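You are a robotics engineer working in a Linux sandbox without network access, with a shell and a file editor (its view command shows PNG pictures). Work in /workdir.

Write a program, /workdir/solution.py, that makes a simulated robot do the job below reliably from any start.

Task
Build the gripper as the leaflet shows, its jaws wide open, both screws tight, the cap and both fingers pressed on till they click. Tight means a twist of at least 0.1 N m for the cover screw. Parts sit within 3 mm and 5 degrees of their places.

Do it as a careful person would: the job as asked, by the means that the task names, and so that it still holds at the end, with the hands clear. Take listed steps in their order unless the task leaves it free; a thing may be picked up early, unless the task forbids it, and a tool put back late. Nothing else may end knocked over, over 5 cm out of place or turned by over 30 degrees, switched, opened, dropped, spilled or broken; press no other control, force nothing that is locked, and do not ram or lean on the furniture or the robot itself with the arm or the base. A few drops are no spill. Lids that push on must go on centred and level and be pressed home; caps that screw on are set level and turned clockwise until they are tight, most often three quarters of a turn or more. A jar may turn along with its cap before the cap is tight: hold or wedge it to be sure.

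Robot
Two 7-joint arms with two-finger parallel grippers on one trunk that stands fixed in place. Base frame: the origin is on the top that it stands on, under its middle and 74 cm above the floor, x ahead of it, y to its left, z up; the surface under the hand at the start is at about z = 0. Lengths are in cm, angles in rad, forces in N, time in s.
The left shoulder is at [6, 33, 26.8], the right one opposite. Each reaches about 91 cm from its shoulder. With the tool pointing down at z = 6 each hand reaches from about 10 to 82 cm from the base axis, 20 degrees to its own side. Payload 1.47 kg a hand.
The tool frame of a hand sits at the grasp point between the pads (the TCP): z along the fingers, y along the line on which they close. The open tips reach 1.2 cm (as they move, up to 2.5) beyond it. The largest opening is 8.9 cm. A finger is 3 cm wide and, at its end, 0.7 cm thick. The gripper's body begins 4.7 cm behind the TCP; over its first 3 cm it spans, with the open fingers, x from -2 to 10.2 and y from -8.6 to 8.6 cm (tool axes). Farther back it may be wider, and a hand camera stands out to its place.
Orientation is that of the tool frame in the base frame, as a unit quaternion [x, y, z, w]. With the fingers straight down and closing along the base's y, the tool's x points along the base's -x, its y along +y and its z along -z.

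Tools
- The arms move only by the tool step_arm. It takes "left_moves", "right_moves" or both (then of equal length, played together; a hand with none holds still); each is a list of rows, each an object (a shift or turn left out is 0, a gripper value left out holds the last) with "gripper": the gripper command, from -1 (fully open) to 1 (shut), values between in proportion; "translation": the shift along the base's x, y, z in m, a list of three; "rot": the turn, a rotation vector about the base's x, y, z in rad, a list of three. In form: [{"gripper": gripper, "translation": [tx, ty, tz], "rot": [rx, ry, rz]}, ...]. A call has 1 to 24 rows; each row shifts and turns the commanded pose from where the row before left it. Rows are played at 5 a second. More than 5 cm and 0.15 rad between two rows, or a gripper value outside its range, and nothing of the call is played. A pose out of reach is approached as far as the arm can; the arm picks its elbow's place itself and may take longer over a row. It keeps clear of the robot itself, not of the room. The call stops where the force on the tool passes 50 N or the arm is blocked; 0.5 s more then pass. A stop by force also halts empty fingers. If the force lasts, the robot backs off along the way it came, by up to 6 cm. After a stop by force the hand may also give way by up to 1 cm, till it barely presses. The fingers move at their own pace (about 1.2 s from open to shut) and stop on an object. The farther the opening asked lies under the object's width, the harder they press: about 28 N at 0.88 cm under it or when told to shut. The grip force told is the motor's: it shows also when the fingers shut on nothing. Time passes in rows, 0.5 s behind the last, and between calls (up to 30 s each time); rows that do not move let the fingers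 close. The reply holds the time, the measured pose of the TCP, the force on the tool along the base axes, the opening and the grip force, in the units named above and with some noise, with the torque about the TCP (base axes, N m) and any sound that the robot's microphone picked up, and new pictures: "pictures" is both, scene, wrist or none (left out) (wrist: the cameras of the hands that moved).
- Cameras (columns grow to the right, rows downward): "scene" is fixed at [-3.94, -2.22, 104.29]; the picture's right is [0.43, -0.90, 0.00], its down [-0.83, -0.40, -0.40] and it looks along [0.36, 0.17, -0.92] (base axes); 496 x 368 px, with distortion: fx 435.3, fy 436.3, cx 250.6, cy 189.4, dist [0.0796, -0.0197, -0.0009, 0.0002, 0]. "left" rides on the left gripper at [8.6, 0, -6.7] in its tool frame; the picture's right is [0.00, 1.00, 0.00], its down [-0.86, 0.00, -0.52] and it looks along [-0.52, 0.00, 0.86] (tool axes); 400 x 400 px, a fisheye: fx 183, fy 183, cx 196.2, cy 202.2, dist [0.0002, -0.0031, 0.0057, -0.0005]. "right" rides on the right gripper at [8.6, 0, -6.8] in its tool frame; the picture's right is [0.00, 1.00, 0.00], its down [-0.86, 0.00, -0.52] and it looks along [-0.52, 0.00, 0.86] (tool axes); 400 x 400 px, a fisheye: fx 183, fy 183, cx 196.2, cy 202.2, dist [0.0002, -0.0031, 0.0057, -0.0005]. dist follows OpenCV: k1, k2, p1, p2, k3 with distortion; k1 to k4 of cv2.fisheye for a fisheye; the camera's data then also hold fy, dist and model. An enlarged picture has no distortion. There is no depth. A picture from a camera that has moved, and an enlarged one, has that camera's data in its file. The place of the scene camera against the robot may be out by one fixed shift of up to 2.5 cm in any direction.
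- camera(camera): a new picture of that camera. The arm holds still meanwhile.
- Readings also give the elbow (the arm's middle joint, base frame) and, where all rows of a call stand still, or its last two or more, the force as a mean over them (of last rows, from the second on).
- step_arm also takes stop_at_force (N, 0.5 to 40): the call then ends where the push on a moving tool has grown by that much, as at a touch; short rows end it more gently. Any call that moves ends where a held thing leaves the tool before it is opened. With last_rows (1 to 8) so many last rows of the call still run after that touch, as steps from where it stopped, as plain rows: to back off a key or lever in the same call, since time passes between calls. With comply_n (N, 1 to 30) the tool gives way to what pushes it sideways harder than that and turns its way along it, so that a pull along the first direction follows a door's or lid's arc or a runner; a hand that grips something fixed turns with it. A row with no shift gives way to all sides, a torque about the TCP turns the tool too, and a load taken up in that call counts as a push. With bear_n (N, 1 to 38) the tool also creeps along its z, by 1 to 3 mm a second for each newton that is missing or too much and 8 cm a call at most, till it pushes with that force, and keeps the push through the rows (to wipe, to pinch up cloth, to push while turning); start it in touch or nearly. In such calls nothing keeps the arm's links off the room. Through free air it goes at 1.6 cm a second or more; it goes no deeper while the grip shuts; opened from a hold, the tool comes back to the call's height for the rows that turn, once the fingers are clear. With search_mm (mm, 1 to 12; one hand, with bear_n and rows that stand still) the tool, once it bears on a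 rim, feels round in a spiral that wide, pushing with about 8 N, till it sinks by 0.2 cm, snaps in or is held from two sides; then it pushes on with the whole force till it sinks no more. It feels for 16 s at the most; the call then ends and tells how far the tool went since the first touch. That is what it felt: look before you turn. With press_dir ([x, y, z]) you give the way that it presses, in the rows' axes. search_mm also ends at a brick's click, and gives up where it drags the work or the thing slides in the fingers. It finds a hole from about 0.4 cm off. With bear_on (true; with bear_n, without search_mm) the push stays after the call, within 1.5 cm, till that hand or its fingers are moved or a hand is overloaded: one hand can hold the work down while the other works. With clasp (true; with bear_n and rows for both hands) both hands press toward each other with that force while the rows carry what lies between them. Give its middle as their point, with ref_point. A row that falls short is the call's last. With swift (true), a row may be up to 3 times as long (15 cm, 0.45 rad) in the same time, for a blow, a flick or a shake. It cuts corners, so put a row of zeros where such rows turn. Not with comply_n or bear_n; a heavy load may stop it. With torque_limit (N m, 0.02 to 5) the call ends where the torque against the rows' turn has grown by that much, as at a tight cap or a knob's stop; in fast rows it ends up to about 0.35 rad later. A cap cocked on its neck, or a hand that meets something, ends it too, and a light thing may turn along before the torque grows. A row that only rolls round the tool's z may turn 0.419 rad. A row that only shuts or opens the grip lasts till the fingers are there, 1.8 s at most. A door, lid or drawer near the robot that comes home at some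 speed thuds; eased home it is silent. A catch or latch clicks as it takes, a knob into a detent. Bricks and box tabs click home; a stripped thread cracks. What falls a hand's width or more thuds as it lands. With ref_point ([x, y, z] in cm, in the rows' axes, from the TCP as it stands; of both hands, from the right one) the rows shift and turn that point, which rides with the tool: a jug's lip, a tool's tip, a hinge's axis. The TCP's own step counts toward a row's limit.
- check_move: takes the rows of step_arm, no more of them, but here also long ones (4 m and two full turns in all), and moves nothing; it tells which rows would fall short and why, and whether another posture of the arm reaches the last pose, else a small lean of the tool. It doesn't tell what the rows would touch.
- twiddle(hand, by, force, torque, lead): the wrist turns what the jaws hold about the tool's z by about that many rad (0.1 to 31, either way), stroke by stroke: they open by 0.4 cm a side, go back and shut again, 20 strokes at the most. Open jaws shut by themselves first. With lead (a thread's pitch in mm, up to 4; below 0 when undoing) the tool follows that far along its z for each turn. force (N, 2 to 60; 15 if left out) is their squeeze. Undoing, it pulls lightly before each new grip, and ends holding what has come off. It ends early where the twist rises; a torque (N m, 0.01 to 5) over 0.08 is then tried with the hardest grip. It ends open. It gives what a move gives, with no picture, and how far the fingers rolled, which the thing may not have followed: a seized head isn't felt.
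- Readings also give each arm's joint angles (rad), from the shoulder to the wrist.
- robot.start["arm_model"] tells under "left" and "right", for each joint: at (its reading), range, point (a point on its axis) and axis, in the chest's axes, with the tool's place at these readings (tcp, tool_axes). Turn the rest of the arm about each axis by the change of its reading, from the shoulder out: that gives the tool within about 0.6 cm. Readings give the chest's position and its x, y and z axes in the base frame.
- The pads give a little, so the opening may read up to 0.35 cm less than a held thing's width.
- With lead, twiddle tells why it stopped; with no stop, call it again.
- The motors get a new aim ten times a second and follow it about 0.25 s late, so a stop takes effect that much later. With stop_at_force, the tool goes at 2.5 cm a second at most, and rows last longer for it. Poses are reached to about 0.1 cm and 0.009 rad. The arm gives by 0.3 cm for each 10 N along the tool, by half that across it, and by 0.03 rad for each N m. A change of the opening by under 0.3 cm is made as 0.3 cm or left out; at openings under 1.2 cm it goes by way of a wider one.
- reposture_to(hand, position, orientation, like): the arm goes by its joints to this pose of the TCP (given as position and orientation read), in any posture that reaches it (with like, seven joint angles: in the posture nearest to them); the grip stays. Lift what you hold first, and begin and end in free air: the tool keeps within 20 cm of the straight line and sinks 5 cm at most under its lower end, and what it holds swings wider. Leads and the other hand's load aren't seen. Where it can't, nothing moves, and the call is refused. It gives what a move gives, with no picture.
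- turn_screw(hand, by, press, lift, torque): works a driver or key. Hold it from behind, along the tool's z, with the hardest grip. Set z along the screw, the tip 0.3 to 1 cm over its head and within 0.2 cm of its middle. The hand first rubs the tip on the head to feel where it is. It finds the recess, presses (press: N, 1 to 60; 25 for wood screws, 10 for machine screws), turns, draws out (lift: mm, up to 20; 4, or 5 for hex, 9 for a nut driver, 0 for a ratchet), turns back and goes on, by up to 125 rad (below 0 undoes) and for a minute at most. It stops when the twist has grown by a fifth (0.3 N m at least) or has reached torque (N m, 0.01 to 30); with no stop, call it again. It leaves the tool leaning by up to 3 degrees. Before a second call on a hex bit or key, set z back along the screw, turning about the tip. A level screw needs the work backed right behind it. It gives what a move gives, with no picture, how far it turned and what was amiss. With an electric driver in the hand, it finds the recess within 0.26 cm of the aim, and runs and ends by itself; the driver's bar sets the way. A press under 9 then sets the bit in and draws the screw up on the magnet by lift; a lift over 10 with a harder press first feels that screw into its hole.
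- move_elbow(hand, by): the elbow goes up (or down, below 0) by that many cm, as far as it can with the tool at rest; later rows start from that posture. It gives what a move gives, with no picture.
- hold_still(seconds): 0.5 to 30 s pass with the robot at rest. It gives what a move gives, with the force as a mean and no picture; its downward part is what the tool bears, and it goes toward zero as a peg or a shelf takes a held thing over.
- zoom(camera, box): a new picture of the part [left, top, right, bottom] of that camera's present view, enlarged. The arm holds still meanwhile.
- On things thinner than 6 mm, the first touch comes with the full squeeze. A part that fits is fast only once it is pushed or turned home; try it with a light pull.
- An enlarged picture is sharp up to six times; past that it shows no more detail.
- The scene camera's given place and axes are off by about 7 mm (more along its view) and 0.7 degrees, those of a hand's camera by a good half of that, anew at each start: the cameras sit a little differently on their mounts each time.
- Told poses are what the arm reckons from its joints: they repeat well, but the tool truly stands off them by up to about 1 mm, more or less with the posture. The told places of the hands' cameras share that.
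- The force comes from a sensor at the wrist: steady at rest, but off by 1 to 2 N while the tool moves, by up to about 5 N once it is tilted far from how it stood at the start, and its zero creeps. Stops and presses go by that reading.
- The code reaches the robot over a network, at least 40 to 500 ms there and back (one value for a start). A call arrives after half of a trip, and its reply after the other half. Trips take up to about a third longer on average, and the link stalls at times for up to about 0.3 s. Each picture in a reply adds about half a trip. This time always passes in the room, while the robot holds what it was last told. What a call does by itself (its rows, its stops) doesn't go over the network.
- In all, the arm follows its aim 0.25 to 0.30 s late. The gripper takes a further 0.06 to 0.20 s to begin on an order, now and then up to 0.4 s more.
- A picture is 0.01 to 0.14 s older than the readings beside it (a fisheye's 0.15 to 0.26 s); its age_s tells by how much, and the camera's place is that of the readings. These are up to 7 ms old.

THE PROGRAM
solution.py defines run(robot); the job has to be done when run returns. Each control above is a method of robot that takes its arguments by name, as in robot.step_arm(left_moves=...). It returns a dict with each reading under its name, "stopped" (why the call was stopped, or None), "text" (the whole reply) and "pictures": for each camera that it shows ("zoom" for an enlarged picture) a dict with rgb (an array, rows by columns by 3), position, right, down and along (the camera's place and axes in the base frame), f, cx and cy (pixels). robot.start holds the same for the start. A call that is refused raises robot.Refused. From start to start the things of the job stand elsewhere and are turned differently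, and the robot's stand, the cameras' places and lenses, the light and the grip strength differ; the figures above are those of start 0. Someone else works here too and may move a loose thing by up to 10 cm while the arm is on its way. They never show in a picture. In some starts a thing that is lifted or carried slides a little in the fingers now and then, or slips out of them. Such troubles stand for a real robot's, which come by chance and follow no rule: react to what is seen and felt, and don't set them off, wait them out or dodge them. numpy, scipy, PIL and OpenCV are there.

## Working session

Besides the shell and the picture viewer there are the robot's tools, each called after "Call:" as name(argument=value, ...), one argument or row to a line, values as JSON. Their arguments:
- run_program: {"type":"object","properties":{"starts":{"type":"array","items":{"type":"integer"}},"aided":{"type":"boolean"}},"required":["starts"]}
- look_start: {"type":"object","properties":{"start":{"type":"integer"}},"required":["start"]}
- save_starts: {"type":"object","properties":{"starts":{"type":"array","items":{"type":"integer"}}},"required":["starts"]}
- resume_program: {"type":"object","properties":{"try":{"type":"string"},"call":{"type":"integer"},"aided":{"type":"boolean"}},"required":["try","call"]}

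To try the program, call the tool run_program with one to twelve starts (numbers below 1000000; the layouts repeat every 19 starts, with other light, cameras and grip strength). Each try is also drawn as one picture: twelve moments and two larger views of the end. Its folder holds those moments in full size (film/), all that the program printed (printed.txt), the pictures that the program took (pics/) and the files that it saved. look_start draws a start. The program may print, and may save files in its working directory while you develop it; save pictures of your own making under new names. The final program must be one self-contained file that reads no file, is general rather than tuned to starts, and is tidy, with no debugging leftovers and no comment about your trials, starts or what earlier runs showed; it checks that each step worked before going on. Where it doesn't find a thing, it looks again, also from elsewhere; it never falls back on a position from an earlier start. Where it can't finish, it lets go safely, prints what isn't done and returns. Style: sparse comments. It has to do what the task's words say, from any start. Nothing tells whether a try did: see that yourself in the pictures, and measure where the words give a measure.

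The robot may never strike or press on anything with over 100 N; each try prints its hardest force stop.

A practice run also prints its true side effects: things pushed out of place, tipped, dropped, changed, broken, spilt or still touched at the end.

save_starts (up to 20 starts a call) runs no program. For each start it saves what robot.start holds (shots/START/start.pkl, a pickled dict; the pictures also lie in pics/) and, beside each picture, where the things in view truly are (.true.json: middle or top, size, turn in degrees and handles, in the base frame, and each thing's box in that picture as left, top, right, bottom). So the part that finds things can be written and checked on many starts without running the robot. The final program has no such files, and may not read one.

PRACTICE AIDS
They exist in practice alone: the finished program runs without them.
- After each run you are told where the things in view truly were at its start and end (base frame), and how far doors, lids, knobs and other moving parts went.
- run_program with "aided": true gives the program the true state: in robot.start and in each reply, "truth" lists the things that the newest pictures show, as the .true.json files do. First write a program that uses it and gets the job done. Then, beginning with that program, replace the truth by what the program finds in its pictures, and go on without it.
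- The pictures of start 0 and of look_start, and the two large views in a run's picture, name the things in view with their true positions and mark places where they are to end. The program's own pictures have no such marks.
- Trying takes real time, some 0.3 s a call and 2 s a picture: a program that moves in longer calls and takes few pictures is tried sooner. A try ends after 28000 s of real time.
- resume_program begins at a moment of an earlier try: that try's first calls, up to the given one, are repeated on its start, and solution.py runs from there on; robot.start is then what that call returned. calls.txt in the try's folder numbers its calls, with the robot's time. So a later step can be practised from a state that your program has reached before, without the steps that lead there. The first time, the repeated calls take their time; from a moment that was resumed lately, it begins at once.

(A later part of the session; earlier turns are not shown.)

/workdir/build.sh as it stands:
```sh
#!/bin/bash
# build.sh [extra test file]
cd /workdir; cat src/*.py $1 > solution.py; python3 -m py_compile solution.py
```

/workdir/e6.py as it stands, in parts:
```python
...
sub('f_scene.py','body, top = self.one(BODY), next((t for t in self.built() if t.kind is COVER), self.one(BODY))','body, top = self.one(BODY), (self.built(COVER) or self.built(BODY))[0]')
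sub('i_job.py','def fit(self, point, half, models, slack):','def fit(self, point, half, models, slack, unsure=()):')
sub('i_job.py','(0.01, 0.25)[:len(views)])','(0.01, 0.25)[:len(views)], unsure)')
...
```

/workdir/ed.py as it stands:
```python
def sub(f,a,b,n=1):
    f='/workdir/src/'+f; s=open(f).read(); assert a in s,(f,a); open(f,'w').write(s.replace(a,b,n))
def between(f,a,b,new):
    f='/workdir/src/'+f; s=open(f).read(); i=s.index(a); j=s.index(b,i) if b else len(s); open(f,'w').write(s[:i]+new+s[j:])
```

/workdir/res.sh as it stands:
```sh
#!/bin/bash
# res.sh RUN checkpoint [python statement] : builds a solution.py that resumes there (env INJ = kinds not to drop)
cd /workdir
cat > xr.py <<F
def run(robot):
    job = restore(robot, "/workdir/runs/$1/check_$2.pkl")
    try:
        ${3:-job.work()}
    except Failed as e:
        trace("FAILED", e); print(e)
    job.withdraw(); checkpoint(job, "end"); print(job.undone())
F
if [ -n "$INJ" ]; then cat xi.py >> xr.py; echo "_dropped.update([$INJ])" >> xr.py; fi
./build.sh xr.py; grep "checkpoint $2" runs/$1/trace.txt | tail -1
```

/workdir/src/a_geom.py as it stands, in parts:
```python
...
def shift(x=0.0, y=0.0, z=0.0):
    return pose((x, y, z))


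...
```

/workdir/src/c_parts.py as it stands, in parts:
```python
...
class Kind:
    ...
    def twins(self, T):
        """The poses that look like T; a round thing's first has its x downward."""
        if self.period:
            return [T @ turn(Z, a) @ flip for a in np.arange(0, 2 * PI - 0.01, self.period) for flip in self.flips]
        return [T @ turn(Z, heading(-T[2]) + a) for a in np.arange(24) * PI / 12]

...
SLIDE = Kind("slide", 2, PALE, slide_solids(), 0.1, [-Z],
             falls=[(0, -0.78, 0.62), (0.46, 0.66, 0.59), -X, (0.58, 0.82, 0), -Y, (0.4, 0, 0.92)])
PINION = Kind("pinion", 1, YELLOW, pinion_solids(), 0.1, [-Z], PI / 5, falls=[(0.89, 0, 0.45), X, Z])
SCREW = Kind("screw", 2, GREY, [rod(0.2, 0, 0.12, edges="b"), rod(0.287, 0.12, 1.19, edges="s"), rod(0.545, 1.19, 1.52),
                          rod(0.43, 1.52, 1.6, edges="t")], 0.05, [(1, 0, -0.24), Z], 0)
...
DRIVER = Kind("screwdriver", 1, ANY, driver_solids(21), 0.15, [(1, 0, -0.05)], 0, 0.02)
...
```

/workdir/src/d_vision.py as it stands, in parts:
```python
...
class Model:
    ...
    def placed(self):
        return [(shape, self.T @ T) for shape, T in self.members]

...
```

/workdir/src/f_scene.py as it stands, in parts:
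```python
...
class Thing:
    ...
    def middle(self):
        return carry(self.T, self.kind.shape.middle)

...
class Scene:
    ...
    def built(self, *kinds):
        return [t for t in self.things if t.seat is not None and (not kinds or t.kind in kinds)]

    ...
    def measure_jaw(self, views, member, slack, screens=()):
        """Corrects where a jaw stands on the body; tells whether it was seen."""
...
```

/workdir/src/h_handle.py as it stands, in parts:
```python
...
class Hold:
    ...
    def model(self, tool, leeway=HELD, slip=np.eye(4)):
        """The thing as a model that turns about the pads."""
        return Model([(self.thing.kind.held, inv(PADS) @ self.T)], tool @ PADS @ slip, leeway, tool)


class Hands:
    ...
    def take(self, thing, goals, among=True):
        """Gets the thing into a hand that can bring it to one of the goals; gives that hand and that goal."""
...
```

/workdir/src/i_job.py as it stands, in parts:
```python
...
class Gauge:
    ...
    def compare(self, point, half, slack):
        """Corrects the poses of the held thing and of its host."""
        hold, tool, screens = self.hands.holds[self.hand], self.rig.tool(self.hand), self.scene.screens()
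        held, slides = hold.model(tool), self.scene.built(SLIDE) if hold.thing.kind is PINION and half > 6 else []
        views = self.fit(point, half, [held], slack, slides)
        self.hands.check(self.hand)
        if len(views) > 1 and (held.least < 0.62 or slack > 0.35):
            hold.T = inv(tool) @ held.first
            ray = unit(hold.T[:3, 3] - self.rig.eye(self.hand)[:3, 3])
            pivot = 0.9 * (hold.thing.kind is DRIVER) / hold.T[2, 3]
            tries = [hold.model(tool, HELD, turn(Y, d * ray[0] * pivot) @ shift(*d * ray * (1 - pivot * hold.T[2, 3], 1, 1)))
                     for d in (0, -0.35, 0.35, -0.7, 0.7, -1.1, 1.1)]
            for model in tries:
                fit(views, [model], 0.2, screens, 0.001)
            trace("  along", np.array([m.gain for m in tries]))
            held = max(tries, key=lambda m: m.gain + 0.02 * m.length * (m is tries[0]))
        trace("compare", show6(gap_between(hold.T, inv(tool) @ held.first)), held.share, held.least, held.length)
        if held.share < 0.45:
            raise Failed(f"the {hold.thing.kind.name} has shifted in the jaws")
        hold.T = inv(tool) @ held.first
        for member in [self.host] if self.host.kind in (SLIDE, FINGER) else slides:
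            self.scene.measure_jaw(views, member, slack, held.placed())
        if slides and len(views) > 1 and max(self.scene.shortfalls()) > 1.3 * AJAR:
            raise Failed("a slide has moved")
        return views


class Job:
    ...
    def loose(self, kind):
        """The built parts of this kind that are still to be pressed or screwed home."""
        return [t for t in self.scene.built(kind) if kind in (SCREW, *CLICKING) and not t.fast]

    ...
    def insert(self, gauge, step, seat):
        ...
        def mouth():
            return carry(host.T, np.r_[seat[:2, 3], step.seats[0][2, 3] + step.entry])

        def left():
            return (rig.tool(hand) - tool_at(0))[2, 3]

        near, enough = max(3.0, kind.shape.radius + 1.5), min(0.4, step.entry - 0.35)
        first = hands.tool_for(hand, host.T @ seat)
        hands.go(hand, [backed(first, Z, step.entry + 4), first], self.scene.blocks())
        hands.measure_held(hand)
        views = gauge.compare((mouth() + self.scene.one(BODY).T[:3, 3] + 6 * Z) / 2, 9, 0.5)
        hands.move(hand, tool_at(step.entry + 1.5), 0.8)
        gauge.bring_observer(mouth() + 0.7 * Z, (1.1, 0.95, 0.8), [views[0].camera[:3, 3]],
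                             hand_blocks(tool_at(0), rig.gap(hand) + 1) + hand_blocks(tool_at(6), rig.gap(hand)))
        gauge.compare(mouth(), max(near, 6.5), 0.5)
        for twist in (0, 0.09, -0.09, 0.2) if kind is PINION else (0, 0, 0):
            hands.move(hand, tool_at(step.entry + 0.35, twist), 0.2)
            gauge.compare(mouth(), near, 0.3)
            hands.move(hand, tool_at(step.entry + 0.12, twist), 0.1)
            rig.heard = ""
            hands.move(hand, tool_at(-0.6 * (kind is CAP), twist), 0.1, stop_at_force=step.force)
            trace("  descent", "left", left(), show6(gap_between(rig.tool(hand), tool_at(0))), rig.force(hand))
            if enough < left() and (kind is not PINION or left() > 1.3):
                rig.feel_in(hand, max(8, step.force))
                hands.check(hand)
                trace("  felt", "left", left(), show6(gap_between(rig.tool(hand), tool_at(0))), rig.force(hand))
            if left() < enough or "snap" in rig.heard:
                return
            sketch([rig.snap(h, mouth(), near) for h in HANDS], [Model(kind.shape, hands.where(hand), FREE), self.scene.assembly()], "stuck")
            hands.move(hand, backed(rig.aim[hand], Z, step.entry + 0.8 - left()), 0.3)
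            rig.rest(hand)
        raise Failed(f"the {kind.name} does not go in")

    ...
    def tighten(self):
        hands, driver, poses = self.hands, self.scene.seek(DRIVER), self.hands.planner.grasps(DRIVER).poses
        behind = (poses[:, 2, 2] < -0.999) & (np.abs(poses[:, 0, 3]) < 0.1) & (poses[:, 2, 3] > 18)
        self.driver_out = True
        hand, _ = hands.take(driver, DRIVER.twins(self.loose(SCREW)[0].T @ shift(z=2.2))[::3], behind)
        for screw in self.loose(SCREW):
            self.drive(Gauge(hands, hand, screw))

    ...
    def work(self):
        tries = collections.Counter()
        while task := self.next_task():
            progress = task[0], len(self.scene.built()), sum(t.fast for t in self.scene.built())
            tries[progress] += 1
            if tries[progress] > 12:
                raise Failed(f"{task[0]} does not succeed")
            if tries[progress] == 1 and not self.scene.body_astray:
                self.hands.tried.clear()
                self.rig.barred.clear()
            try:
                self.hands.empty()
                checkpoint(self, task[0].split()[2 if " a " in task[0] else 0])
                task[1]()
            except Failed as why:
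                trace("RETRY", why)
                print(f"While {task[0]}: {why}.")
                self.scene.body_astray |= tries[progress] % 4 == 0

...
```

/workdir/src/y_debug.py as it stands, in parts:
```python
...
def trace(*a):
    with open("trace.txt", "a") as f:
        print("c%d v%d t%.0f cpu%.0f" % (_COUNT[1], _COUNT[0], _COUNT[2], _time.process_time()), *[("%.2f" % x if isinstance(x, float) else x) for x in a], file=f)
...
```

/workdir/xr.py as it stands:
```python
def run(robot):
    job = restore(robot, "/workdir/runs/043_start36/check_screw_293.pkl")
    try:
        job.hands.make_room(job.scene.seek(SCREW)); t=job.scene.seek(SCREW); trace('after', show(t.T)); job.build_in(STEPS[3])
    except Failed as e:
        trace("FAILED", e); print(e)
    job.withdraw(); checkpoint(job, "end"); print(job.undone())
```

View /workdir/v/a.png

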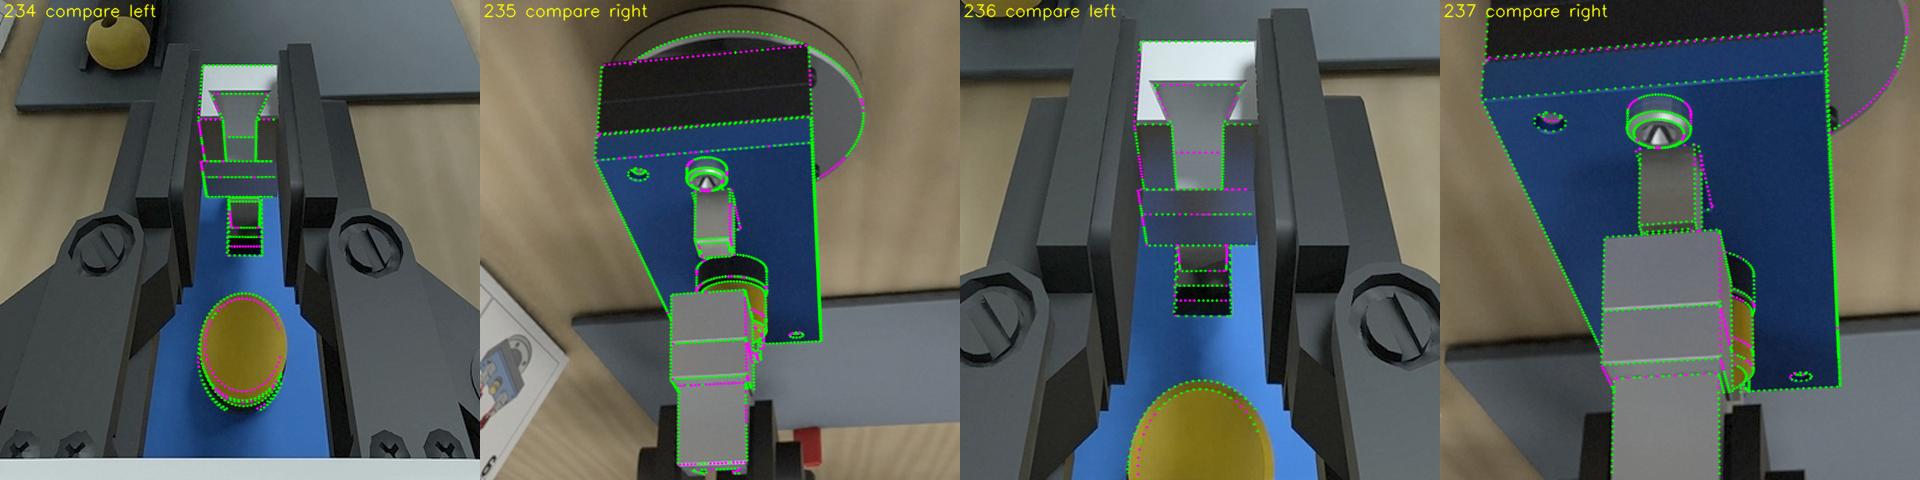

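```bash
cd /workdir && cat src/d_vision.py
```

```text
# ---------------------------------------------------------------- pictures and edge fitting

BINS = 12          # directions of edges told apart in a search
BLURS = (0.8, 1.5, 3.0)
CHANCE = 0.33      # the support that an edge needs to count for a pose
SHIFTS = np.array([s for s in itertools.product(np.linspace(-1, 1, 15), repeat=2) if norm(s) < 1.05])


class View:
    """An enlarged picture with its camera; 'mount' is the hand's correction of the told camera pose."""

    def __init__(self, picture, mount):
        self.rgb, self.f = picture["rgb"], picture["f"]
        self.centre, self.half = np.array([picture["cx"], picture["cy"]]), np.array(self.rgb.shape[1::-1]) / 2
        axes = np.c_[picture["right"], picture["down"], picture["along"]]
        self.told = pose(picture["position"], Rotation.from_matrix(axes).as_matrix())
        self.mount, self.drift, self.screens, self.cache, self.spreads = mount, np.zeros(3), [], {}, {}
        self.blank = np.zeros(self.rgb.shape[:2], bool)

    @property
    def camera(self):
        return shift(*self.drift) @ self.told @ self.mount

    def project(self, points):
        p = carry(inv(self.camera), points)
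        return p[..., :2] / np.maximum(p[..., 2:], 0.1) * self.f + self.centre

    def on_plane(self, pixels, z):
        pixels, camera = np.atleast_2d(pixels), self.camera
        way = np.c_[(pixels - self.centre) / self.f, np.ones(len(pixels))] @ camera[:3, :3].T
        return camera[:3, 3] + way * (z - camera[2, 3]) / np.minimum(way[:, 2:], -1e-3)

    def scale_at(self, point):
        """Pixels to the cm."""
        return self.f / max(1.0, carry(inv(self.camera), point)[2])

    @property
    def ground_scale(self):
        return self.scale_at(self.on_plane(self.half, 0)[0])

    def field(self, blur):
        """Colour gradients as a doubled-angle vector (two channels), and the gradient at which an edge counts half."""
        if blur not in self.cache:
            image = cv2.GaussianBlur(self.rgb.astype(np.float32), (0, 0), blur)
            gx = cv2.Sobel(image, cv2.CV_32F, 1, 0, scale=blur / 8)
            gy = cv2.Sobel(image, cv2.CV_32F, 0, 1, scale=blur / 8)
            mean = np.full((1, 3), 1 / 3)
            self.cache[blur] = np.dstack([cv2.transform(gx * gx - gy * gy, mean), cv2.transform(2 * gx * gy, mean),
                                          1.0 + 0.02 * cv2.transform(image, mean)])
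        return self.cache[blur]

    def responses(self, spread):
        """For each direction, how strong an edge lies within 'spread' pixels; stacked, with a blank margin."""
        if spread not in self.spreads:
            a, b, floor = cv2.split(self.field(0.8 if spread < 3 else 1.5))
            power = np.hypot(a, b) + 1e-6
            strength = power / (power + 2 * floor ** 2)
            disc = cv2.getStructuringElement(cv2.MORPH_ELLIPSE, (2 * spread + 1,) * 2)
            layers = []
            for angle in np.arange(BINS) * 2 * PI / BINS:
                match = np.maximum((a * float(np.cos(angle)) + b * float(np.sin(angle))) / power, 0)
                layer = cv2.blur(cv2.dilate(strength * match * match, disc), (spread | 1,) * 2)
                layers.append(np.pad(100 * (layer - CHANCE) * ~self.blank, 1).astype(np.int8))
            self.spreads[spread] = np.array(layers)
        return self.spreads[spread]

    def coloured(self, colour):
        if colour not in self.cache:
            hue, spread, dull, rich, dark, bright = colour
            h, s, v = cv2.split(cv2.cvtColor(cv2.blur(self.rgb, (3, 3)).astype(np.float32), cv2.COLOR_RGB2HSV))
            self.cache[colour] = (np.abs(wrap(h - hue, 360)) <= spread) & (s >= dull) & (s <= rich) & (v >= dark) & (v <= bright)
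        return self.cache[colour]

    def foreign(self):
        """Pixels that stand out from their wider surroundings."""
        if "foreign" not in self.cache:
            ground = cv2.medianBlur(self.rgb, int(6 * self.ground_scale) | 1) + np.float32(15)
            ratio = np.log((cv2.blur(self.rgb, (3, 3)) + np.float32(15)) / ground)
            self.cache["foreign"] = (np.abs(ratio.mean(2)) > 0.17) | (np.ptp(ratio, axis=2) > 0.12)
        return self.cache["foreign"]

    def shows(self, colour, point):
        """Whether something of this colour stands out at the point."""
        (u, v), r = self.project(point).astype(int), int(self.scale_at(point))
        return (self.coloured(colour) & self.foreign())[max(0, v - r):v + r, max(0, u - r):u + r].mean() > 0.05

    def blot(self, solids, T):
        """Leaves what these solids cover out of all further searches."""
        self.blank = self.blank | grown(self.silhouette(solids, T), 0.35 * self.ground_scale)
        self.spreads = {}

    def erase(self, model):
        """Takes the model's own edges out of the picture."""
        known = np.zeros(self.rgb.shape[:2], bool)
        points, tangents, lengths = model.outline(self, [])
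        for k in np.linspace(-0.5, 0.5, 5):
            known[tuple(self.project(carry(model.T, points + k * tangents * lengths[:, None])).round().astype(int).T[::-1])] = True
        self.cache, self.spreads = {blur: self.field(blur).copy() for blur in BLURS}, {}
        for blur in BLURS:
            self.cache[blur][grown(known, 1.5 + blur), :2] = 0

    def crowding(self, colour, size):
        """How densely edges lie on this colour, round each pixel."""
        a, b, floor = cv2.split(self.field(0.8))
        power = np.hypot(a, b)
        return cv2.GaussianBlur(power / (power + 3 * floor ** 2) * grown(self.coloured(colour), 2), (0, 0), size)

    def busy_spots(self):
        """Pixels where edges of several directions crowd, with how much they do."""
        scale, (a, b, floor) = self.ground_scale, cv2.split(self.field(0.8))
        power = np.hypot(a, b)
        whole, a, b = (cv2.GaussianBlur(c * ~self.blank / (power + 3 * floor ** 2), (0, 0), 0.5 * scale) for c in (power, a, b))
        busy = whole - np.hypot(a, b)
        peaks = (busy >= cv2.dilate(busy, np.ones((int(1.6 * scale) | 1,) * 2))) & (busy > 0.2)
        return np.argwhere(peaks)[:, ::-1].astype(float), busy[peaks]

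    def sample(self, image, pixels):
        flat = pixels.reshape(len(pixels), -1, 2).astype(np.float32)
        found = cv2.remap(image, flat, None, cv2.INTER_LINEAR, borderMode=cv2.BORDER_REPLICATE)
        return found.reshape(pixels.shape[:-1] + image.shape[2:])

    def open_to(self, points, screens=(), margin=4):
        """Which points lie in the picture, hidden neither by the robot nor by the screens."""
        pixels = self.project(points)
        seen = (np.abs(pixels + 0.5 - self.half) < self.half - margin - 0.5).all(1)
        seen[seen] = ~self.blank[tuple(pixels[seen].astype(int).T[::-1])]
        for shape, T in self.screens + list(screens):
            if seen.any():
                back = inv(T)
                seen[seen] = ~shape.hides(carry(back, points[seen]), carry(back, self.camera[:3, 3]))
        return seen

    def normals(self, points, tangents):
        pixels = self.project(points)
        return pixels, unit(self.project(points + 0.01 * tangents) - pixels)[:, ::-1] * (1, -1)

    def nearest_edges(self, pixels, normals, blur, reach):
        """Offset along each normal to the likeliest picture edge, that edge's strength (0 to 1), and its weight.

        With a wide reach, the points first agree on one shift."""
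        step = max(0.5, blur * 0.7)
        count = int(np.ceil(reach * (1.3 if reach > 4 else 1) / step))
        offsets = np.arange(-count - 1, count + 2) * step
        spots = pixels[:, None] + offsets[:, None] * normals[:, None]
        side = normals[:, None, ::-1] * (1.5 * blur, -1.5 * blur)
        field = sum(self.sample(self.field(blur), spots + k * side) for k in (-1, 0, 1)) / 3
        nx, ny = normals.T[..., None]
        power = np.sqrt(np.maximum(field[..., 0] * (nx * nx - ny * ny) + field[..., 1] * 2 * nx * ny, 0))
        left, mid, right, offsets = power[:, :-2], power[:, 1:-1], power[:, 2:], offsets[1:-1]
        strength = mid ** 2 / (mid ** 2 + field[:, 1:-1, 2] ** 2) * ((mid >= left) & (mid > right))
        rows, agreed = np.arange(len(pixels)), np.zeros(len(pixels))
        if reach > 4:
            soft = strength.copy()
            for k in range(1, count // 3 + 1):
                fade = np.exp(-(4.5 * k / count) ** 2)
                soft[:, k:] = np.maximum(soft[:, k:], fade * strength[:, :-k])
                soft[:, :-k] = np.maximum(soft[:, :-k], fade * strength[:, k:])
            along = reach * SHIFTS @ normals.T
            votes = soft[rows, np.round(along / step).astype(int) + count].sum(1)
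            agreed, reach = along[(votes * (1 - 0.1 * (SHIFTS ** 2).sum(1))).argmax()], reach / 2
        best = (strength * np.exp(-((offsets - agreed[:, None]) / reach) ** 2)).argmax(1)
        left, mid, right, strength = (a[rows, best] for a in (left, mid, right, strength))
        miss = offsets[best] + (0.5 * (right - left) / (2 * mid - left - right + 1e-6)).clip(-0.5, 0.5) * step
        return miss, strength, strength / np.sqrt(1 + ((miss - agreed) / (0.35 * reach)) ** 2) / blur

    def silhouette(self, solids, T):
        mask = np.zeros(self.rgb.shape[:2], np.uint8)
        for s in solids:
            corners = carry(T, np.vstack([np.c_[s["outline"], np.full(len(s["outline"]), z)] for z in s["z"]]))
            depth = carry(inv(self.camera), corners)[:, 2] - 1
            if not s["cut"] and depth.max() > 0:
                (a, da), (b, db) = ((corners[side], depth[side, None]) for side in (depth > 0, depth <= 0))
                crossings = (a[:, None] * -db + b * da[:, None]) / (da[:, None] - db)
                pixels = self.project(np.vstack([a, crossings.reshape(-1, 3)]))
                cv2.fillConvexPoly(mask, cv2.convexHull(pixels.round().astype(np.int32)), 1)
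        return mask > 0


class Model:
    """Shapes that move as one, with how far their pose may stray: (shifts, turns) along the axes of 'frame'."""

    def __init__(self, members, T, leeway, frame=None):
        self.members = [(members, np.eye(4))] if isinstance(members, Shape) else members
        self.T = self.prior = T
        axes = np.kron(np.eye(2), np.eye(3) if frame is None else frame[:3, :3])
        self.hold = 3.0 / np.array(leeway)[:, None] * axes.T
        self.share = self.least = self.gain = self.length = 0.0

    def placed(self):
        return [(shape, self.T @ T) for shape, T in self.members]

    @property
    def first(self):
        return self.T @ self.members[0][1]

    def outline(self, view, screens):
        """Visible edge points and tangents in the model's frame, and the length that each stands for."""
        runs, placed = [], self.placed()
        for (shape, own), member in zip(self.members, placed):
            T = member[1]
            points, tangents = shape.edges_from(carry(inv(T), view.camera[:3, 3]))
            seen = view.open_to(carry(T, points), screens + [m for m in placed if m is not member])
            runs.append((carry(own, points[seen]), tangents[seen] @ own[:3, :3].T, np.full(seen.sum(), shape.spacing)))
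        return [np.concatenate(part) for part in zip(*runs)]


def schedule(reach):
    """Blur and reach, from coarse to fine."""
    reaches = np.geomspace(max(reach, 2.5), 2.0, 3 + int(2.2 * np.log2(max(reach, 2.5) / 2)))
    return [(min(BLURS, key=lambda b: abs(b - r / 10)), r) for r in reaches] + [(0.8, 2.0)]


def fit(views, models, slack, screens=(), wobble=0.05, calibrate=False):
    """Draws the models, which may be out by 'slack', onto the pictures' edges, and notes how well they agree.

    Each camera may stand off by 'wobble'; with 'calibrate', their common mount is corrected too."""
    views, n = [copy.copy(v) for v in views], 6 * len(models)
    size, drifts = n + 3 * len(views) + 6, [v.drift for v in views]
    steps = schedule(slack * max(v.scale_at(models[0].T[:3, 3]) for v in views))
    for k, (blur, reach) in enumerate(steps):
        if k in (0, len(steps) // 2 + 1):
            outlines = [[m.outline(v, list(screens) + [p for other in models if other is not m for p in other.placed()])
                         for v in views] for m in models]
        H, g = np.zeros((size, size)), np.zeros(size)

        def add(columns, A, b):
            H[np.ix_(columns, columns)] += A.T @ A
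            g[columns] += A.T @ b

        for i, model in enumerate(models):
            own_columns, found, lengths = 6 * i + np.arange(6), [np.zeros(1)], [np.full(1, 0.01)]
            add(own_columns, model.hold, model.hold @ gap_between(model.T, model.prior))
            for j, (view, (points, tangents, length)) in enumerate(zip(views, outlines[i])):
                if not len(points):
                    continue
                points, camera = carry(model.T, points), view.camera
                pixels, normals = view.normals(points, tangents @ model.T[:3, :3].T)
                miss, strength, weight = view.nearest_edges(pixels, normals, blur, reach)
                p = carry(inv(camera), points)
                slope = np.c_[normals, -(normals * p[:, :2]).sum(1) / p[:, 2]] * (view.f / p[:, 2] * weight)[:, None]
                outer = slope @ camera[:3, :3].T
                add(np.r_[own_columns, n + 3 * j + np.arange(3), size - 6:size],
                    np.c_[outer, np.cross(points - model.T[:3, 3], outer), -outer, -slope, np.cross(slope, p)], miss * weight)
                found.append(strength * np.exp(-0.125 * miss ** 2))
                lengths.append(length)
            model.least = min([f @ l / l.sum() for f, l in zip(found, lengths) if l.sum() > 1.5], default=0)
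            found, lengths = np.concatenate(found), np.concatenate(lengths)
            model.length, model.share = lengths.sum(), found @ lengths / lengths.sum()
            model.gain = (model.share - CHANCE) * model.length
        for j, (view, off) in enumerate(zip(views, np.broadcast_to(wobble, len(views)))):
            add(n + 3 * j + np.arange(3), np.eye(3) * 3 / off, (drifts[j] - view.drift) * 3 / off)
        hold = np.diag(3 / np.array([0.3, 0.3, 0.6, 0.006, 0.006, 0.006]) * (1 if calibrate else 1e4))
        add(np.arange(size - 6, size), hold, hold @ gap_between(views[0].mount, np.eye(4)) * calibrate)
        step = np.linalg.solve(H, g)
        for i, model in enumerate(models):
            model.T = nudged(model.T, step[6 * i:6 * i + 6])
        for j, view in enumerate(views):
            view.drift = view.drift + step[n + 3 * j:n + 3 * j + 3]
        if calibrate:
            views[0].mount[:] = views[0].mount @ nudged(np.eye(4), step[-6:])
    return views


def search(views, shape, poses, places, grain):
    """Slides each pose over the places; gives the best placing of each with its gain, best first."""
    centre, places = places.mean(0), places.astype(np.float32)
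    totals = np.zeros((len(poses), len(places)), np.float32)
    for view in views:
        pixels, back = view.project(places + carry(poses[0], shape.middle)), inv(view.camera)
        scale = view.ground_scale
        near = np.flatnonzero((np.abs(pixels - view.half) < view.half + scale * shape.radius).all(1))
        if not len(near):
            continue
        layers = view.responses(int(np.clip(round(0.7 * grain * scale), 1, 9)))
        (_, height, width), centre = layers.shape, places[near].mean(0)
        moves = (places[near] @ back[:3, :3].T).astype(np.float32).T[..., None]
        for total, T in zip(totals, poses):
            points, tangents, length = shape.sketch(carry(inv(T), view.camera[:3, 3] - centre))
            points = carry(T, points)
            normals = view.normals(points + centre, tangents @ T[:3, :3].T)[1]
            layer = np.round(heading(normals.T) * BINS / PI).astype(np.int32) % BINS
            x, y, z = moves + carry(back, points).astype(np.float32).T[:, None]
            z = np.float32(view.f) / np.maximum(z, 1)
            u = (x * z + np.float32(view.centre[0] + 1.5)).clip(0, width - 1).astype(np.int32)
            v = (y * z + np.float32(view.centre[1] + 1.5)).clip(0, height - 1).astype(np.int32)
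            total[near] += layers.take((layer * height + v) * width + u).sum(1, dtype=np.int32) * (length / 100)
    return [(totals[i].max(), shift(*places[totals[i].argmax()]) @ poses[i]) for i in np.argsort(-totals.max(1))]


def grid(centre, half, grain, heights=(0.0,)):
    xs, ys = (c + grain * np.arange(-round(h / grain), round(h / grain) + 1) for c, h in zip(centre, np.broadcast_to(half, 2)))
    return np.array(list(itertools.product(xs, ys, heights)))


def grown(mask, pixels):
    return cv2.dilate(mask.astype(np.uint8), cv2.getStructuringElement(cv2.MORPH_ELLIPSE, (int(2 * pixels) | 1,) * 2)) > 0


def tint(views, kind, T, alone=False):
    """How much of what the thing would cover has its colour; if it lies alone, also how well it stands out."""
    counts = np.array([0, 1.0, 0, 1.0])
    for view in views:
        covered, coloured = view.silhouette(kind.bulk, T), view.coloured(kind.colour) & ~view.blank
        if alone:
            ring = grown(covered, 0.9 * view.ground_scale) & ~grown(covered, 0.35 * view.ground_scale) & ~view.blank
            coloured = coloured & view.foreign()
            counts[2:] += (ring & coloured).sum(), ring.sum()
        counts[:2] += (covered & coloured).sum(), (covered & ~view.blank).sum() + 0.3 * (covered & view.blank).sum()
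    return counts[0] / counts[1] - counts[2] / counts[3]
```

```bash
cd /workdir && python3 - <<'E'
from ed import *
sub('i_job.py','''        gauge.compare(mouth(), max(near, 6.5), 0.5)
        for twist in (0, 0.09, -0.09, 0.2) if kind is PINION else (0, 0, 0):
''','''        for twist in (0, 0.09, -0.09, 0.2) if kind is PINION else (0, 0, 0):
            gauge.compare(mouth(), max(near, 6.5), 0.5)
''')
sub('i_job.py','step.entry + 0.8 - left()','step.entry + 1.5 - left()')
sub('i_job.py','''        held, slides = hold.model(tool), self.scene.built(SLIDE) if hold.thing.kind is PINION and half > 6 else []''',
'''        held, rough = hold.model(tool), slack > 0.35
        slides = self.scene.built(SLIDE) if hold.thing.kind is PINION and rough else []''')
sub('i_job.py','(held.least < 0.62 or slack > 0.35)','(rough or held.least < 0.62)')
sub('i_job.py','self.scene.measure_jaw(views, member, slack, held.placed())','self.scene.measure_jaw(views, member, slack if rough else 0.1, held.placed())')
sub('i_job.py','''        self.driver_out = True
        hand, _ = hands.take(driver, DRIVER.twins(self.loose(SCREW)[0].T @ shift(z=2.2))[::3], behind)
        for screw in self.loose(SCREW):''','''        screws, self.driver_out = sorted(self.loose(SCREW), key=lambda t: -abs(t.middle[1])), True
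        hand, _ = hands.take(driver, DRIVER.twins(screws[0].T @ shift(z=2.2))[::3], behind)
        for screw in screws:''')
sub('i_job.py','''            except Failed as why:
                trace("RETRY", why)''','''            except Exception as why:
                trace("RETRY", why, "" if isinstance(why, Failed) else "CRASH " + __import__("traceback").format_exc())''')
sub('i_job.py','''    except Failed as why:
        print("Stopped:", why)''','''    except Exception as why:
        print("Stopped:", why)''')
E
cat xi.py
```

```text
_dropped, _rnd = set(), np.random.default_rng()
def _drop(job, hand, tool):
    rig, hands = job.rig, job.hands
    hands.go(hand, [shift(*_rnd.uniform((-2.5, -2.5, 0), (2.5, 2.5, 3))) @ tool], job.scene.blocks())
    trace("INJECT", hands.holds[hand].thing.kind.name, show(hands.where(hand)))
    rig.jaws(hand, hands.holds[hand].width + 1); rig.rest(hand); rig.jaws(hand, 0); hands.check(hand)
_insert, _drive = Job.insert, Job.drive
def _ins(self, gauge, step, seat):
    if step.kind not in _dropped:
        _dropped.add(step.kind)
        _drop(self, gauge.hand, backed(self.hands.tool_for(gauge.hand, gauge.host.T @ seat), Z, step.entry + 5))
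    return _insert(self, gauge, step, seat)
Job.insert = _ins
def _drv(self, gauge):
    if DRIVER not in _dropped:
        _dropped.add(DRIVER)
        hold = self.hands.holds[gauge.hand]
        for yaw in _rnd.permutation(12) * PI / 6:
            tool = pose(carry(gauge.host.T, (0, 0, 5)), swung(tool_down(yaw) @ hold.T, Z, Z)[:3, :3]) @ inv(hold.T)
            if self.rig.postures(gauge.hand, [tool], self.scene.blocks()):
                _drop(self, gauge.hand, tool)
    return _drive(self, gauge)
Job.drive = _drv
```

```bash
cd /workdir && ls runs/046_start{55,40,44,46} | grep "tightening"; INJ="SLIDE,PINION,COVER,SCREW" ./res.sh 046_start55 $(ls runs/046_start55 | grep tightening | head -1 | sed 's/check_//; s/.pkl//') "STEPS[:] = STEPS[:4]; job.checked=True; job.work()"
```

```text
check_tightening_345.pkl
check_tightening_383.pkl
check_tightening_370.pkl
check_tightening_535.pkl
check_tightening_563.pkl
check_tightening_351.pkl
c351 v115 t582 cpu68 checkpoint tightening_351
```

Call:
resume_program(
  try="046_start55",
  call=351,
)

```text
start 55: the program ran to its end; ended at 3900 s after 1415 calls; force stops 0; side effects: none; picture: runs/047_start55/film.png
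truly, at the start (base frame, cm): gripper body middle [32.1, 3.2, 4.4], turned -95.0 degrees; toothed slide middle [27.3, 33.1, 2.6], turned -92.0 degrees; red finger pad middle [46.4, 36.3, 2.5], turned 108.0 degrees; toothed slide middle [22.0, -8.9, 1.7], turned 101.0 degrees; red finger pad middle [29.7, 17.6, 2.5], turned 175.0 degrees; brass pinion middle [29.7, -8.5, 1.3], turned 91.0 degrees; blue slotted cover middle [35.3, -23.5, 1.3], turned -90.0 degrees; flanged bush middle [42.4, -10.2, 0.8], turned -107.0 degrees; gripper finger middle [50.2, 34.8, 1.0], turned -5.0 degrees; gripper finger middle [37.4, 19.8, 1.9], turned -55.0 degrees; yellow shaft cap middle [36.5, -13.7, 1.2], turned 66.0 degrees; cover screw middle [12.2, -41.9, 0.4], turned 79.0 degrees; cover screw middle [19.1, -16.5, 0.4], turned -140.0 degrees; gripper leaflet middle [62.5, 1.3, 13.3], turned -92.0 degrees; cross screwdriver middle [44.3, -26.5, 2.4], turned -90.0 degrees; cover board middle [36.8, -26.5, 0.9], turned -90.0 degrees
truly, at the end (base frame, cm): gripper body middle [32.1, 3.3, 4.4], turned -97.0 degrees; toothed slide middle [31.9, 1.6, 6.7], turned 83.0 degrees; red finger pad middle [46.4, 36.3, 2.5], turned 108.0 degrees; toothed slide middle [32.3, 5.0, 6.7], turned -97.0 degrees; red finger pad middle [29.7, 17.6, 2.5], turned 175.0 degrees; brass pinion middle [32.1, 3.3, 6.3], turned -56.0 degrees; blue slotted cover middle [32.1, 3.3, 6.5], turned -97.0 degrees; flanged bush middle [42.4, -10.2, 0.8], turned -107.0 degrees; gripper finger middle [50.2, 34.8, 1.0], turned -5.0 degrees; gripper finger middle [18.0, -4.4, 1.0], turned -35.0 degrees; yellow shaft cap middle [36.5, -13.7, 1.2], turned 66.0 degrees; cover screw middle [32.8, 9.2, 6.5],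 turned 84.0 degrees; cover screw middle [31.4, -2.7, 6.5], turned -90.0 degrees
While tightening the screws: a thing left the jaws.
While tightening the screws: a screw does not get tight.
While tightening the screws: a screw does not get tight.
While tightening the screws: a screw does not get tight.
While looking the assembly over: a part is not seen where it was built in.
While putting a screw in: no way to take the screw as it lay.
While putting a screw in: no way to take the screw as it lay.
While putting a screw in: the screw has moved.
While putting a screw in: no way to take the screw as it lay.
While putting a screw in: no clear way.
[]
```

```bash
cd /workdir && grep -v "  body\|along\|compare\|reply\|  twist" runs/047_start55/trace.txt | cut -d' ' -f1,2,5- | cut -c1-170 | head -90
```

```text
c351 v115 checkpoint tightening_351
c358 v118 identify screwdriver 0.74/68.1 0.59/44.3
c358 v118 inspect right screwdriver 3 [ 44.13 -36.89   1.36 166.13  86.26] True [ 44.12 -36.91   1.5   89.5   87.03] low 0.72 0.74 1.00
c358 v118 pick right screwdriver cost 1.13 grasp [-1.79  0.   13.8  -0.   90.  ] tool [ 44.24 -23.22   4.   -90.5  177.03]
c361 v119 last look [-0.04  0.   -0.   -0.08  0.   -0.06] 0.72 54.16
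c363 v119 down [ 0.02 -0.01 -0.03  0.02  0.01  0.16] [-0.7  0.1  0.5]
c365 v119 closed right screwdriver gap 3.28 width 3.18 [-0.4  0.4  0.9]
c373 v120 held 1 [-0.11 -0.08  0.33  0.01 -1.36 -0.25] 0.84 20.81 1
c382 v120 closed left screwdriver gap 2.96 width 3.18 [ 1.5 -1.4  2.7]
c389 v120 INJECT screwdriver [ 34.2   10.08  11.95 119.81   0.06]
c393 v120 RETRY a thing left the jaws 
c393 v120 checkpoint tightening_393
c398 v122 big screwdriver [ 38.54  17.54   1.69 158.52  87.2 ] 0.80 40.39 0.94
c405 v125 identify screwdriver 0.68/54.1 0.59/41.2 0.58/37.4
c405 v125 inspect left screwdriver 3 [38.48 17.31  1.37 83.39 85.99] True [ 38.48  17.28   1.53 157.59  86.97] low 0.77 0.68 1.00
c405 v125 pick left screwdriver cost 1.27 grasp [-1.39  0.   13.8  -0.   90.  ] tool [ 25.81  22.5    3.65 -22.41 176.97]
c408 v126 last look [0.01 0.02 0.   0.   0.   0.09] 0.72 54.16
c410 v126 down [-0.02  0.04  0.04  0.04  0.23  0.17] [ 1.5 -1.2  1.2]
c412 v126 closed left screwdriver gap 3.25 width 3.18 [ 1.4 -1.1  1.3]
c419 v127 held 1 [-0.11  0.07  0.19 -0.   -0.97  0.21] 0.87 21.69 1
c427 v127 closed right screwdriver gap 2.96 width 3.18 [-0.8  0.1  0.4]
c442 v132 height [   6.02   -0.02    5.92 -176.89    0.26] [0.2  0.22 0.28 0.23]
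c448 v134 driver in tool [  0.18   0.1   18.82  -0.23 178.79] depth [ 0.01 -0.03  1.25] axis [-0.04 -0.  ] q7 -2.32
c457 v136 height [   6.03   -0.02    5.93 -176.89    0.35] [0.16 0.24 0.26 0.25]
c463 v138 driver in tool [  0.14   0.08  18.84  -0.39 179.22] depth [-0.01 -0.04  1.23] axis [-0.01 -0.03] q7 -2.34
c472 v140 height [   6.03   -0.02    5.95 -176.88    0.48] [0.16 0.25 0.25 0.26]
c478 v142 driver in tool [  0.11   0.05  18.85  -0.54 179.27] depth [ 0.11 -0.08  0.95] axis [ 0.   -0.01] q7 -2.34
c487 v144 height [   6.04   -0.02    5.96 -176.88    0.61] [0.19 0.26 0.27 0.27]
c493 v146 driver in tool [  0.14   0.04  18.83  -0.61 178.99] depth [ 0.22 -0.19  0.78] axis [-0.01 -0.04] q7 -2.33
c502 v148 height [   6.05   -0.02    5.97 -176.88    0.79] [0.16 0.23 0.27 0.28]
c508 v150 driver in tool [ -0.03  -0.15  18.77  -0.73 179.16] depth [ 0.07 -0.36  0.74] axis [-0.03 -0.01] q7 -2.35
c517 v152 height [   6.05   -0.02    5.96 -176.88    0.94] [0.2  0.24 0.3  0.3 ]
c523 v154 driver in tool [  0.1   -0.11  18.87  -0.79 179.06] depth [-0.09 -0.13  0.82] axis [-0.02  0.02] q7 -2.34
c532 v156 height [   6.06   -0.02    5.95 -176.88    1.01] [0.19 0.26 0.32 0.32]
c538 v158 driver in tool [  0.15  -0.17  18.94  -0.81 178.6 ] depth [ 0.04 -0.18  0.84] axis [-0.05  0.02] q7 -2.35
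c547 v160 height [   6.06   -0.02    5.94 -176.88    0.93] [0.2  0.27 0.29 0.29]
c553 v162 driver in tool [  0.14  -0.11  18.82  -0.81 178.84] depth [ 0.1  -0.18  0.78] axis [-0.01  0.01] q7 -2.34
c562 v164 height [   6.07   -0.02    5.98 -176.88    1.2 ] [0.17 0.25 0.28 0.29]
c568 v166 driver in tool [  0.17  -0.09  18.92  -0.82 178.67] depth [ 0.14 -0.33  0.86] axis [ 0.01 -0.04] q7 -2.35
c577 v168 height [   6.08   -0.02    5.99 -176.88    1.35] [0.19 0.26 0.27 0.28]
c583 v170 driver in tool [  0.13  -0.27  18.89  -0.85 178.43] depth [ 0.3  -0.37  0.84] axis [-0.03  0.  ] q7 -2.35
c592 v172 height [   6.08   -0.03    5.78 -176.88    1.43] [0.19 0.27 0.26 0.26]
c598 v174 driver in tool [  0.17  -0.21  18.84  -1.02 178.84] depth [0.04 0.1  1.19] axis [-0.03  0.01] q7 -2.34
c607 v176 height [   6.08   -0.03    5.98 -176.88    1.51] [0.23 0.29 0.3  0.3 ]
c613 v178 driver in tool [  0.29  -0.16  18.83  -1.09 178.23] depth [-0.1  -0.23  0.81] axis [-0.05  0.  ] q7 -2.34
c620 v178 RETRY a screw does not get tight 
c629 v179 held 1 [-0.14 -0.08 -0.11  0.27  0.27 -0.01] 0.70 26.49 1
c635 v179 closed left screwdriver gap 3.32 width 3.18 [-1.7 -1.9  1.6]
c645 v179 checkpoint tightening_645
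c655 v182 identify screwdriver 0.67/55.6 0.67/54.8 0.51/29.1
c655 v182 inspect right screwdriver 3 [ 43.95 -36.85   1.4  144.26  86.06] True [ 43.94 -36.86   1.56  88.41  86.92] low 0.81 0.69 1.00
c655 v182 pick right screwdriver cost 2.03 grasp [-1.79  0.   13.8  -0.   90.  ] tool [ 44.32 -23.18   4.09 -91.59 176.92]
c659 v183 last look [ 0.01 -0.08 -0.01 -0.15  0.    0.22] 0.67 54.16
c661 v183 down [ 0.    0.04 -0.01  0.31  0.03 -0.09] [-0.3 -0.3  0.8]
c663 v183 closed right screwdriver gap 3.28 width 3.18 [-0.2 -0.2  1.2]
c671 v184 held 1 [ 0.19  0.12  0.09 -0.01 -0.26  0.36] 0.68 19.93 1
c680 v184 closed left screwdriver gap 2.96 width 3.18 [ 0.9 -1.9  0.8]
c690 v184 refused left [ 0.66 -0.15 -0.01  2.06 -0.81  0.39 -0.26] glided [ 0.03  0.   -0.03  0.   -0.01 -0.    0.01]
c704 v189 height [   6.08   -0.03    5.74 -176.88    1.35] [0.18 0.2  0.18 0.18]
c710 v191 driver in tool [ -0.39   0.27  18.62   0.04 178.31] depth [0.02 0.06 1.18] axis [0.   0.06] q7 2.22
c719 v193 height [   6.07   -0.03    5.74 -176.88    1.21] [0.19 0.22 0.21 0.2 ]
c725 v195 driver in tool [ -0.36   0.16  18.58   0.01 178.39] depth [-0.2  -0.03  0.55] axis [0.03 0.03] q7 2.20
c734 v197 height [   6.06   -0.03    5.74 -176.88    1.06] [0.18 0.22 0.21 0.2 ]
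c740 v199 driver in tool [ -0.45   0.11  18.6   -0.01 178.2 ] depth [-0.29 -0.16  0.55] axis [0.05 0.04] q7 2.17
c749 v201 height [   6.05   -0.03    5.74 -176.89    0.93] [0.2  0.24 0.21 0.2 ]
c755 v203 driver in tool [ -0.6   -0.07  18.61   0.01 177.65] depth [-0.25 -0.3   0.56] axis [0.04 0.06] q7 2.15
c764 v205 height [   6.05   -0.03    5.75 -176.89    0.9 ] [0.2  0.25 0.23 0.22]
c770 v207 driver in tool [ -0.69  -0.12  18.59   0.04 177.3 ] depth [-0.45 -0.26  0.59] axis [0.01 0.06] q7 2.13
c779 v209 height [   6.04   -0.04    5.75 -176.89    0.91] [0.19 0.25 0.23 0.22]
c785 v211 driver in tool [ -1.02  -0.22  18.64   0.04 176.11] depth [-0.39 -0.26  0.59] axis [0.03 0.06] q7 2.11
c794 v213 height [   6.04   -0.04    5.75 -176.89    0.92] [0.2  0.26 0.22 0.22]
c800 v215 driver in tool [ -1.12  -0.21  18.54   0.05 175.74] depth [-0.36 -0.25  0.53] axis [0.01 0.04] q7 2.11
c809 v217 height [   6.03   -0.04    5.75 -176.89    0.9 ] [0.17 0.24 0.22 0.2 ]
c815 v219 driver in tool [ -1.35  -0.22  18.64   0.07 175.07] depth [0.   0.04 1.22] axis [0.01 0.06] q7 2.10
c824 v221 height [   6.03   -0.04    5.76 -176.89    0.89] [0.17 0.24 0.19 0.2 ]
c830 v223 driver in tool [ -1.34  -0.16  18.57   0.06 174.96] depth [ 0.03 -0.07  1.17] axis [0.03 0.06] q7 2.11
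c840 v225 height [   6.03   -0.04    5.76 -176.89    0.9 ] [0.16 0.23 0.19 0.2 ]
c846 v227 driver in tool [ -1.65  -0.05  18.5    0.05 174.12] depth [-0.23  0.15  0.56] axis [0.03 0.05] q7 2.10
c855 v229 height [   6.02   -0.04    5.76 -176.89    0.91] [0.18 0.25 0.22 0.22]
c861 v231 driver in tool [ -1.62  -0.05  18.55  -0.03 174.12] depth [-0.22 -0.09  0.58] axis [0.03 0.04] q7 2.12
c870 v233 height [   6.02   -0.04    5.76 -176.89    0.94] [0.18 0.25 0.22 0.23]
c876 v235 driver in tool [ -1.47  -0.06  18.68  -0.12 174.51] depth [-0.1  -0.11  0.74] axis [0.03 0.02] q7 2.13
c883 v235 RETRY a screw does not get tight 
c892 v236 held 1 [-0.32 -0.23 -0.14  0.48 -0.4   0.04] 0.71 26.65 1
c900 v236 closed right screwdriver gap 3.32 width 3.18 [ 0.3 -0.8  0.5]
c909 v236 checkpoint tightening_909
c916 v239 identify screwdriver 0.72/64.5 0.71/63.0 0.52/32.5
c916 v239 inspect right screwdriver 3 [ 43.98 -37.     1.36 126.26  86.05] True [ 43.97 -37.01   1.53  89.33  87.06] low 0.75 0.74 1.00
c916 v239 pick right screwdriver cost 2.31 grasp [ -1.73   0.    13.94 180.    75.  ] tool [ 44.13 -23.18   3.98  89.33 162.06]
c921 v240 last look [-0.01 -0.06  0.01  0.19 -0.    0.01] 0.84 42.31
```

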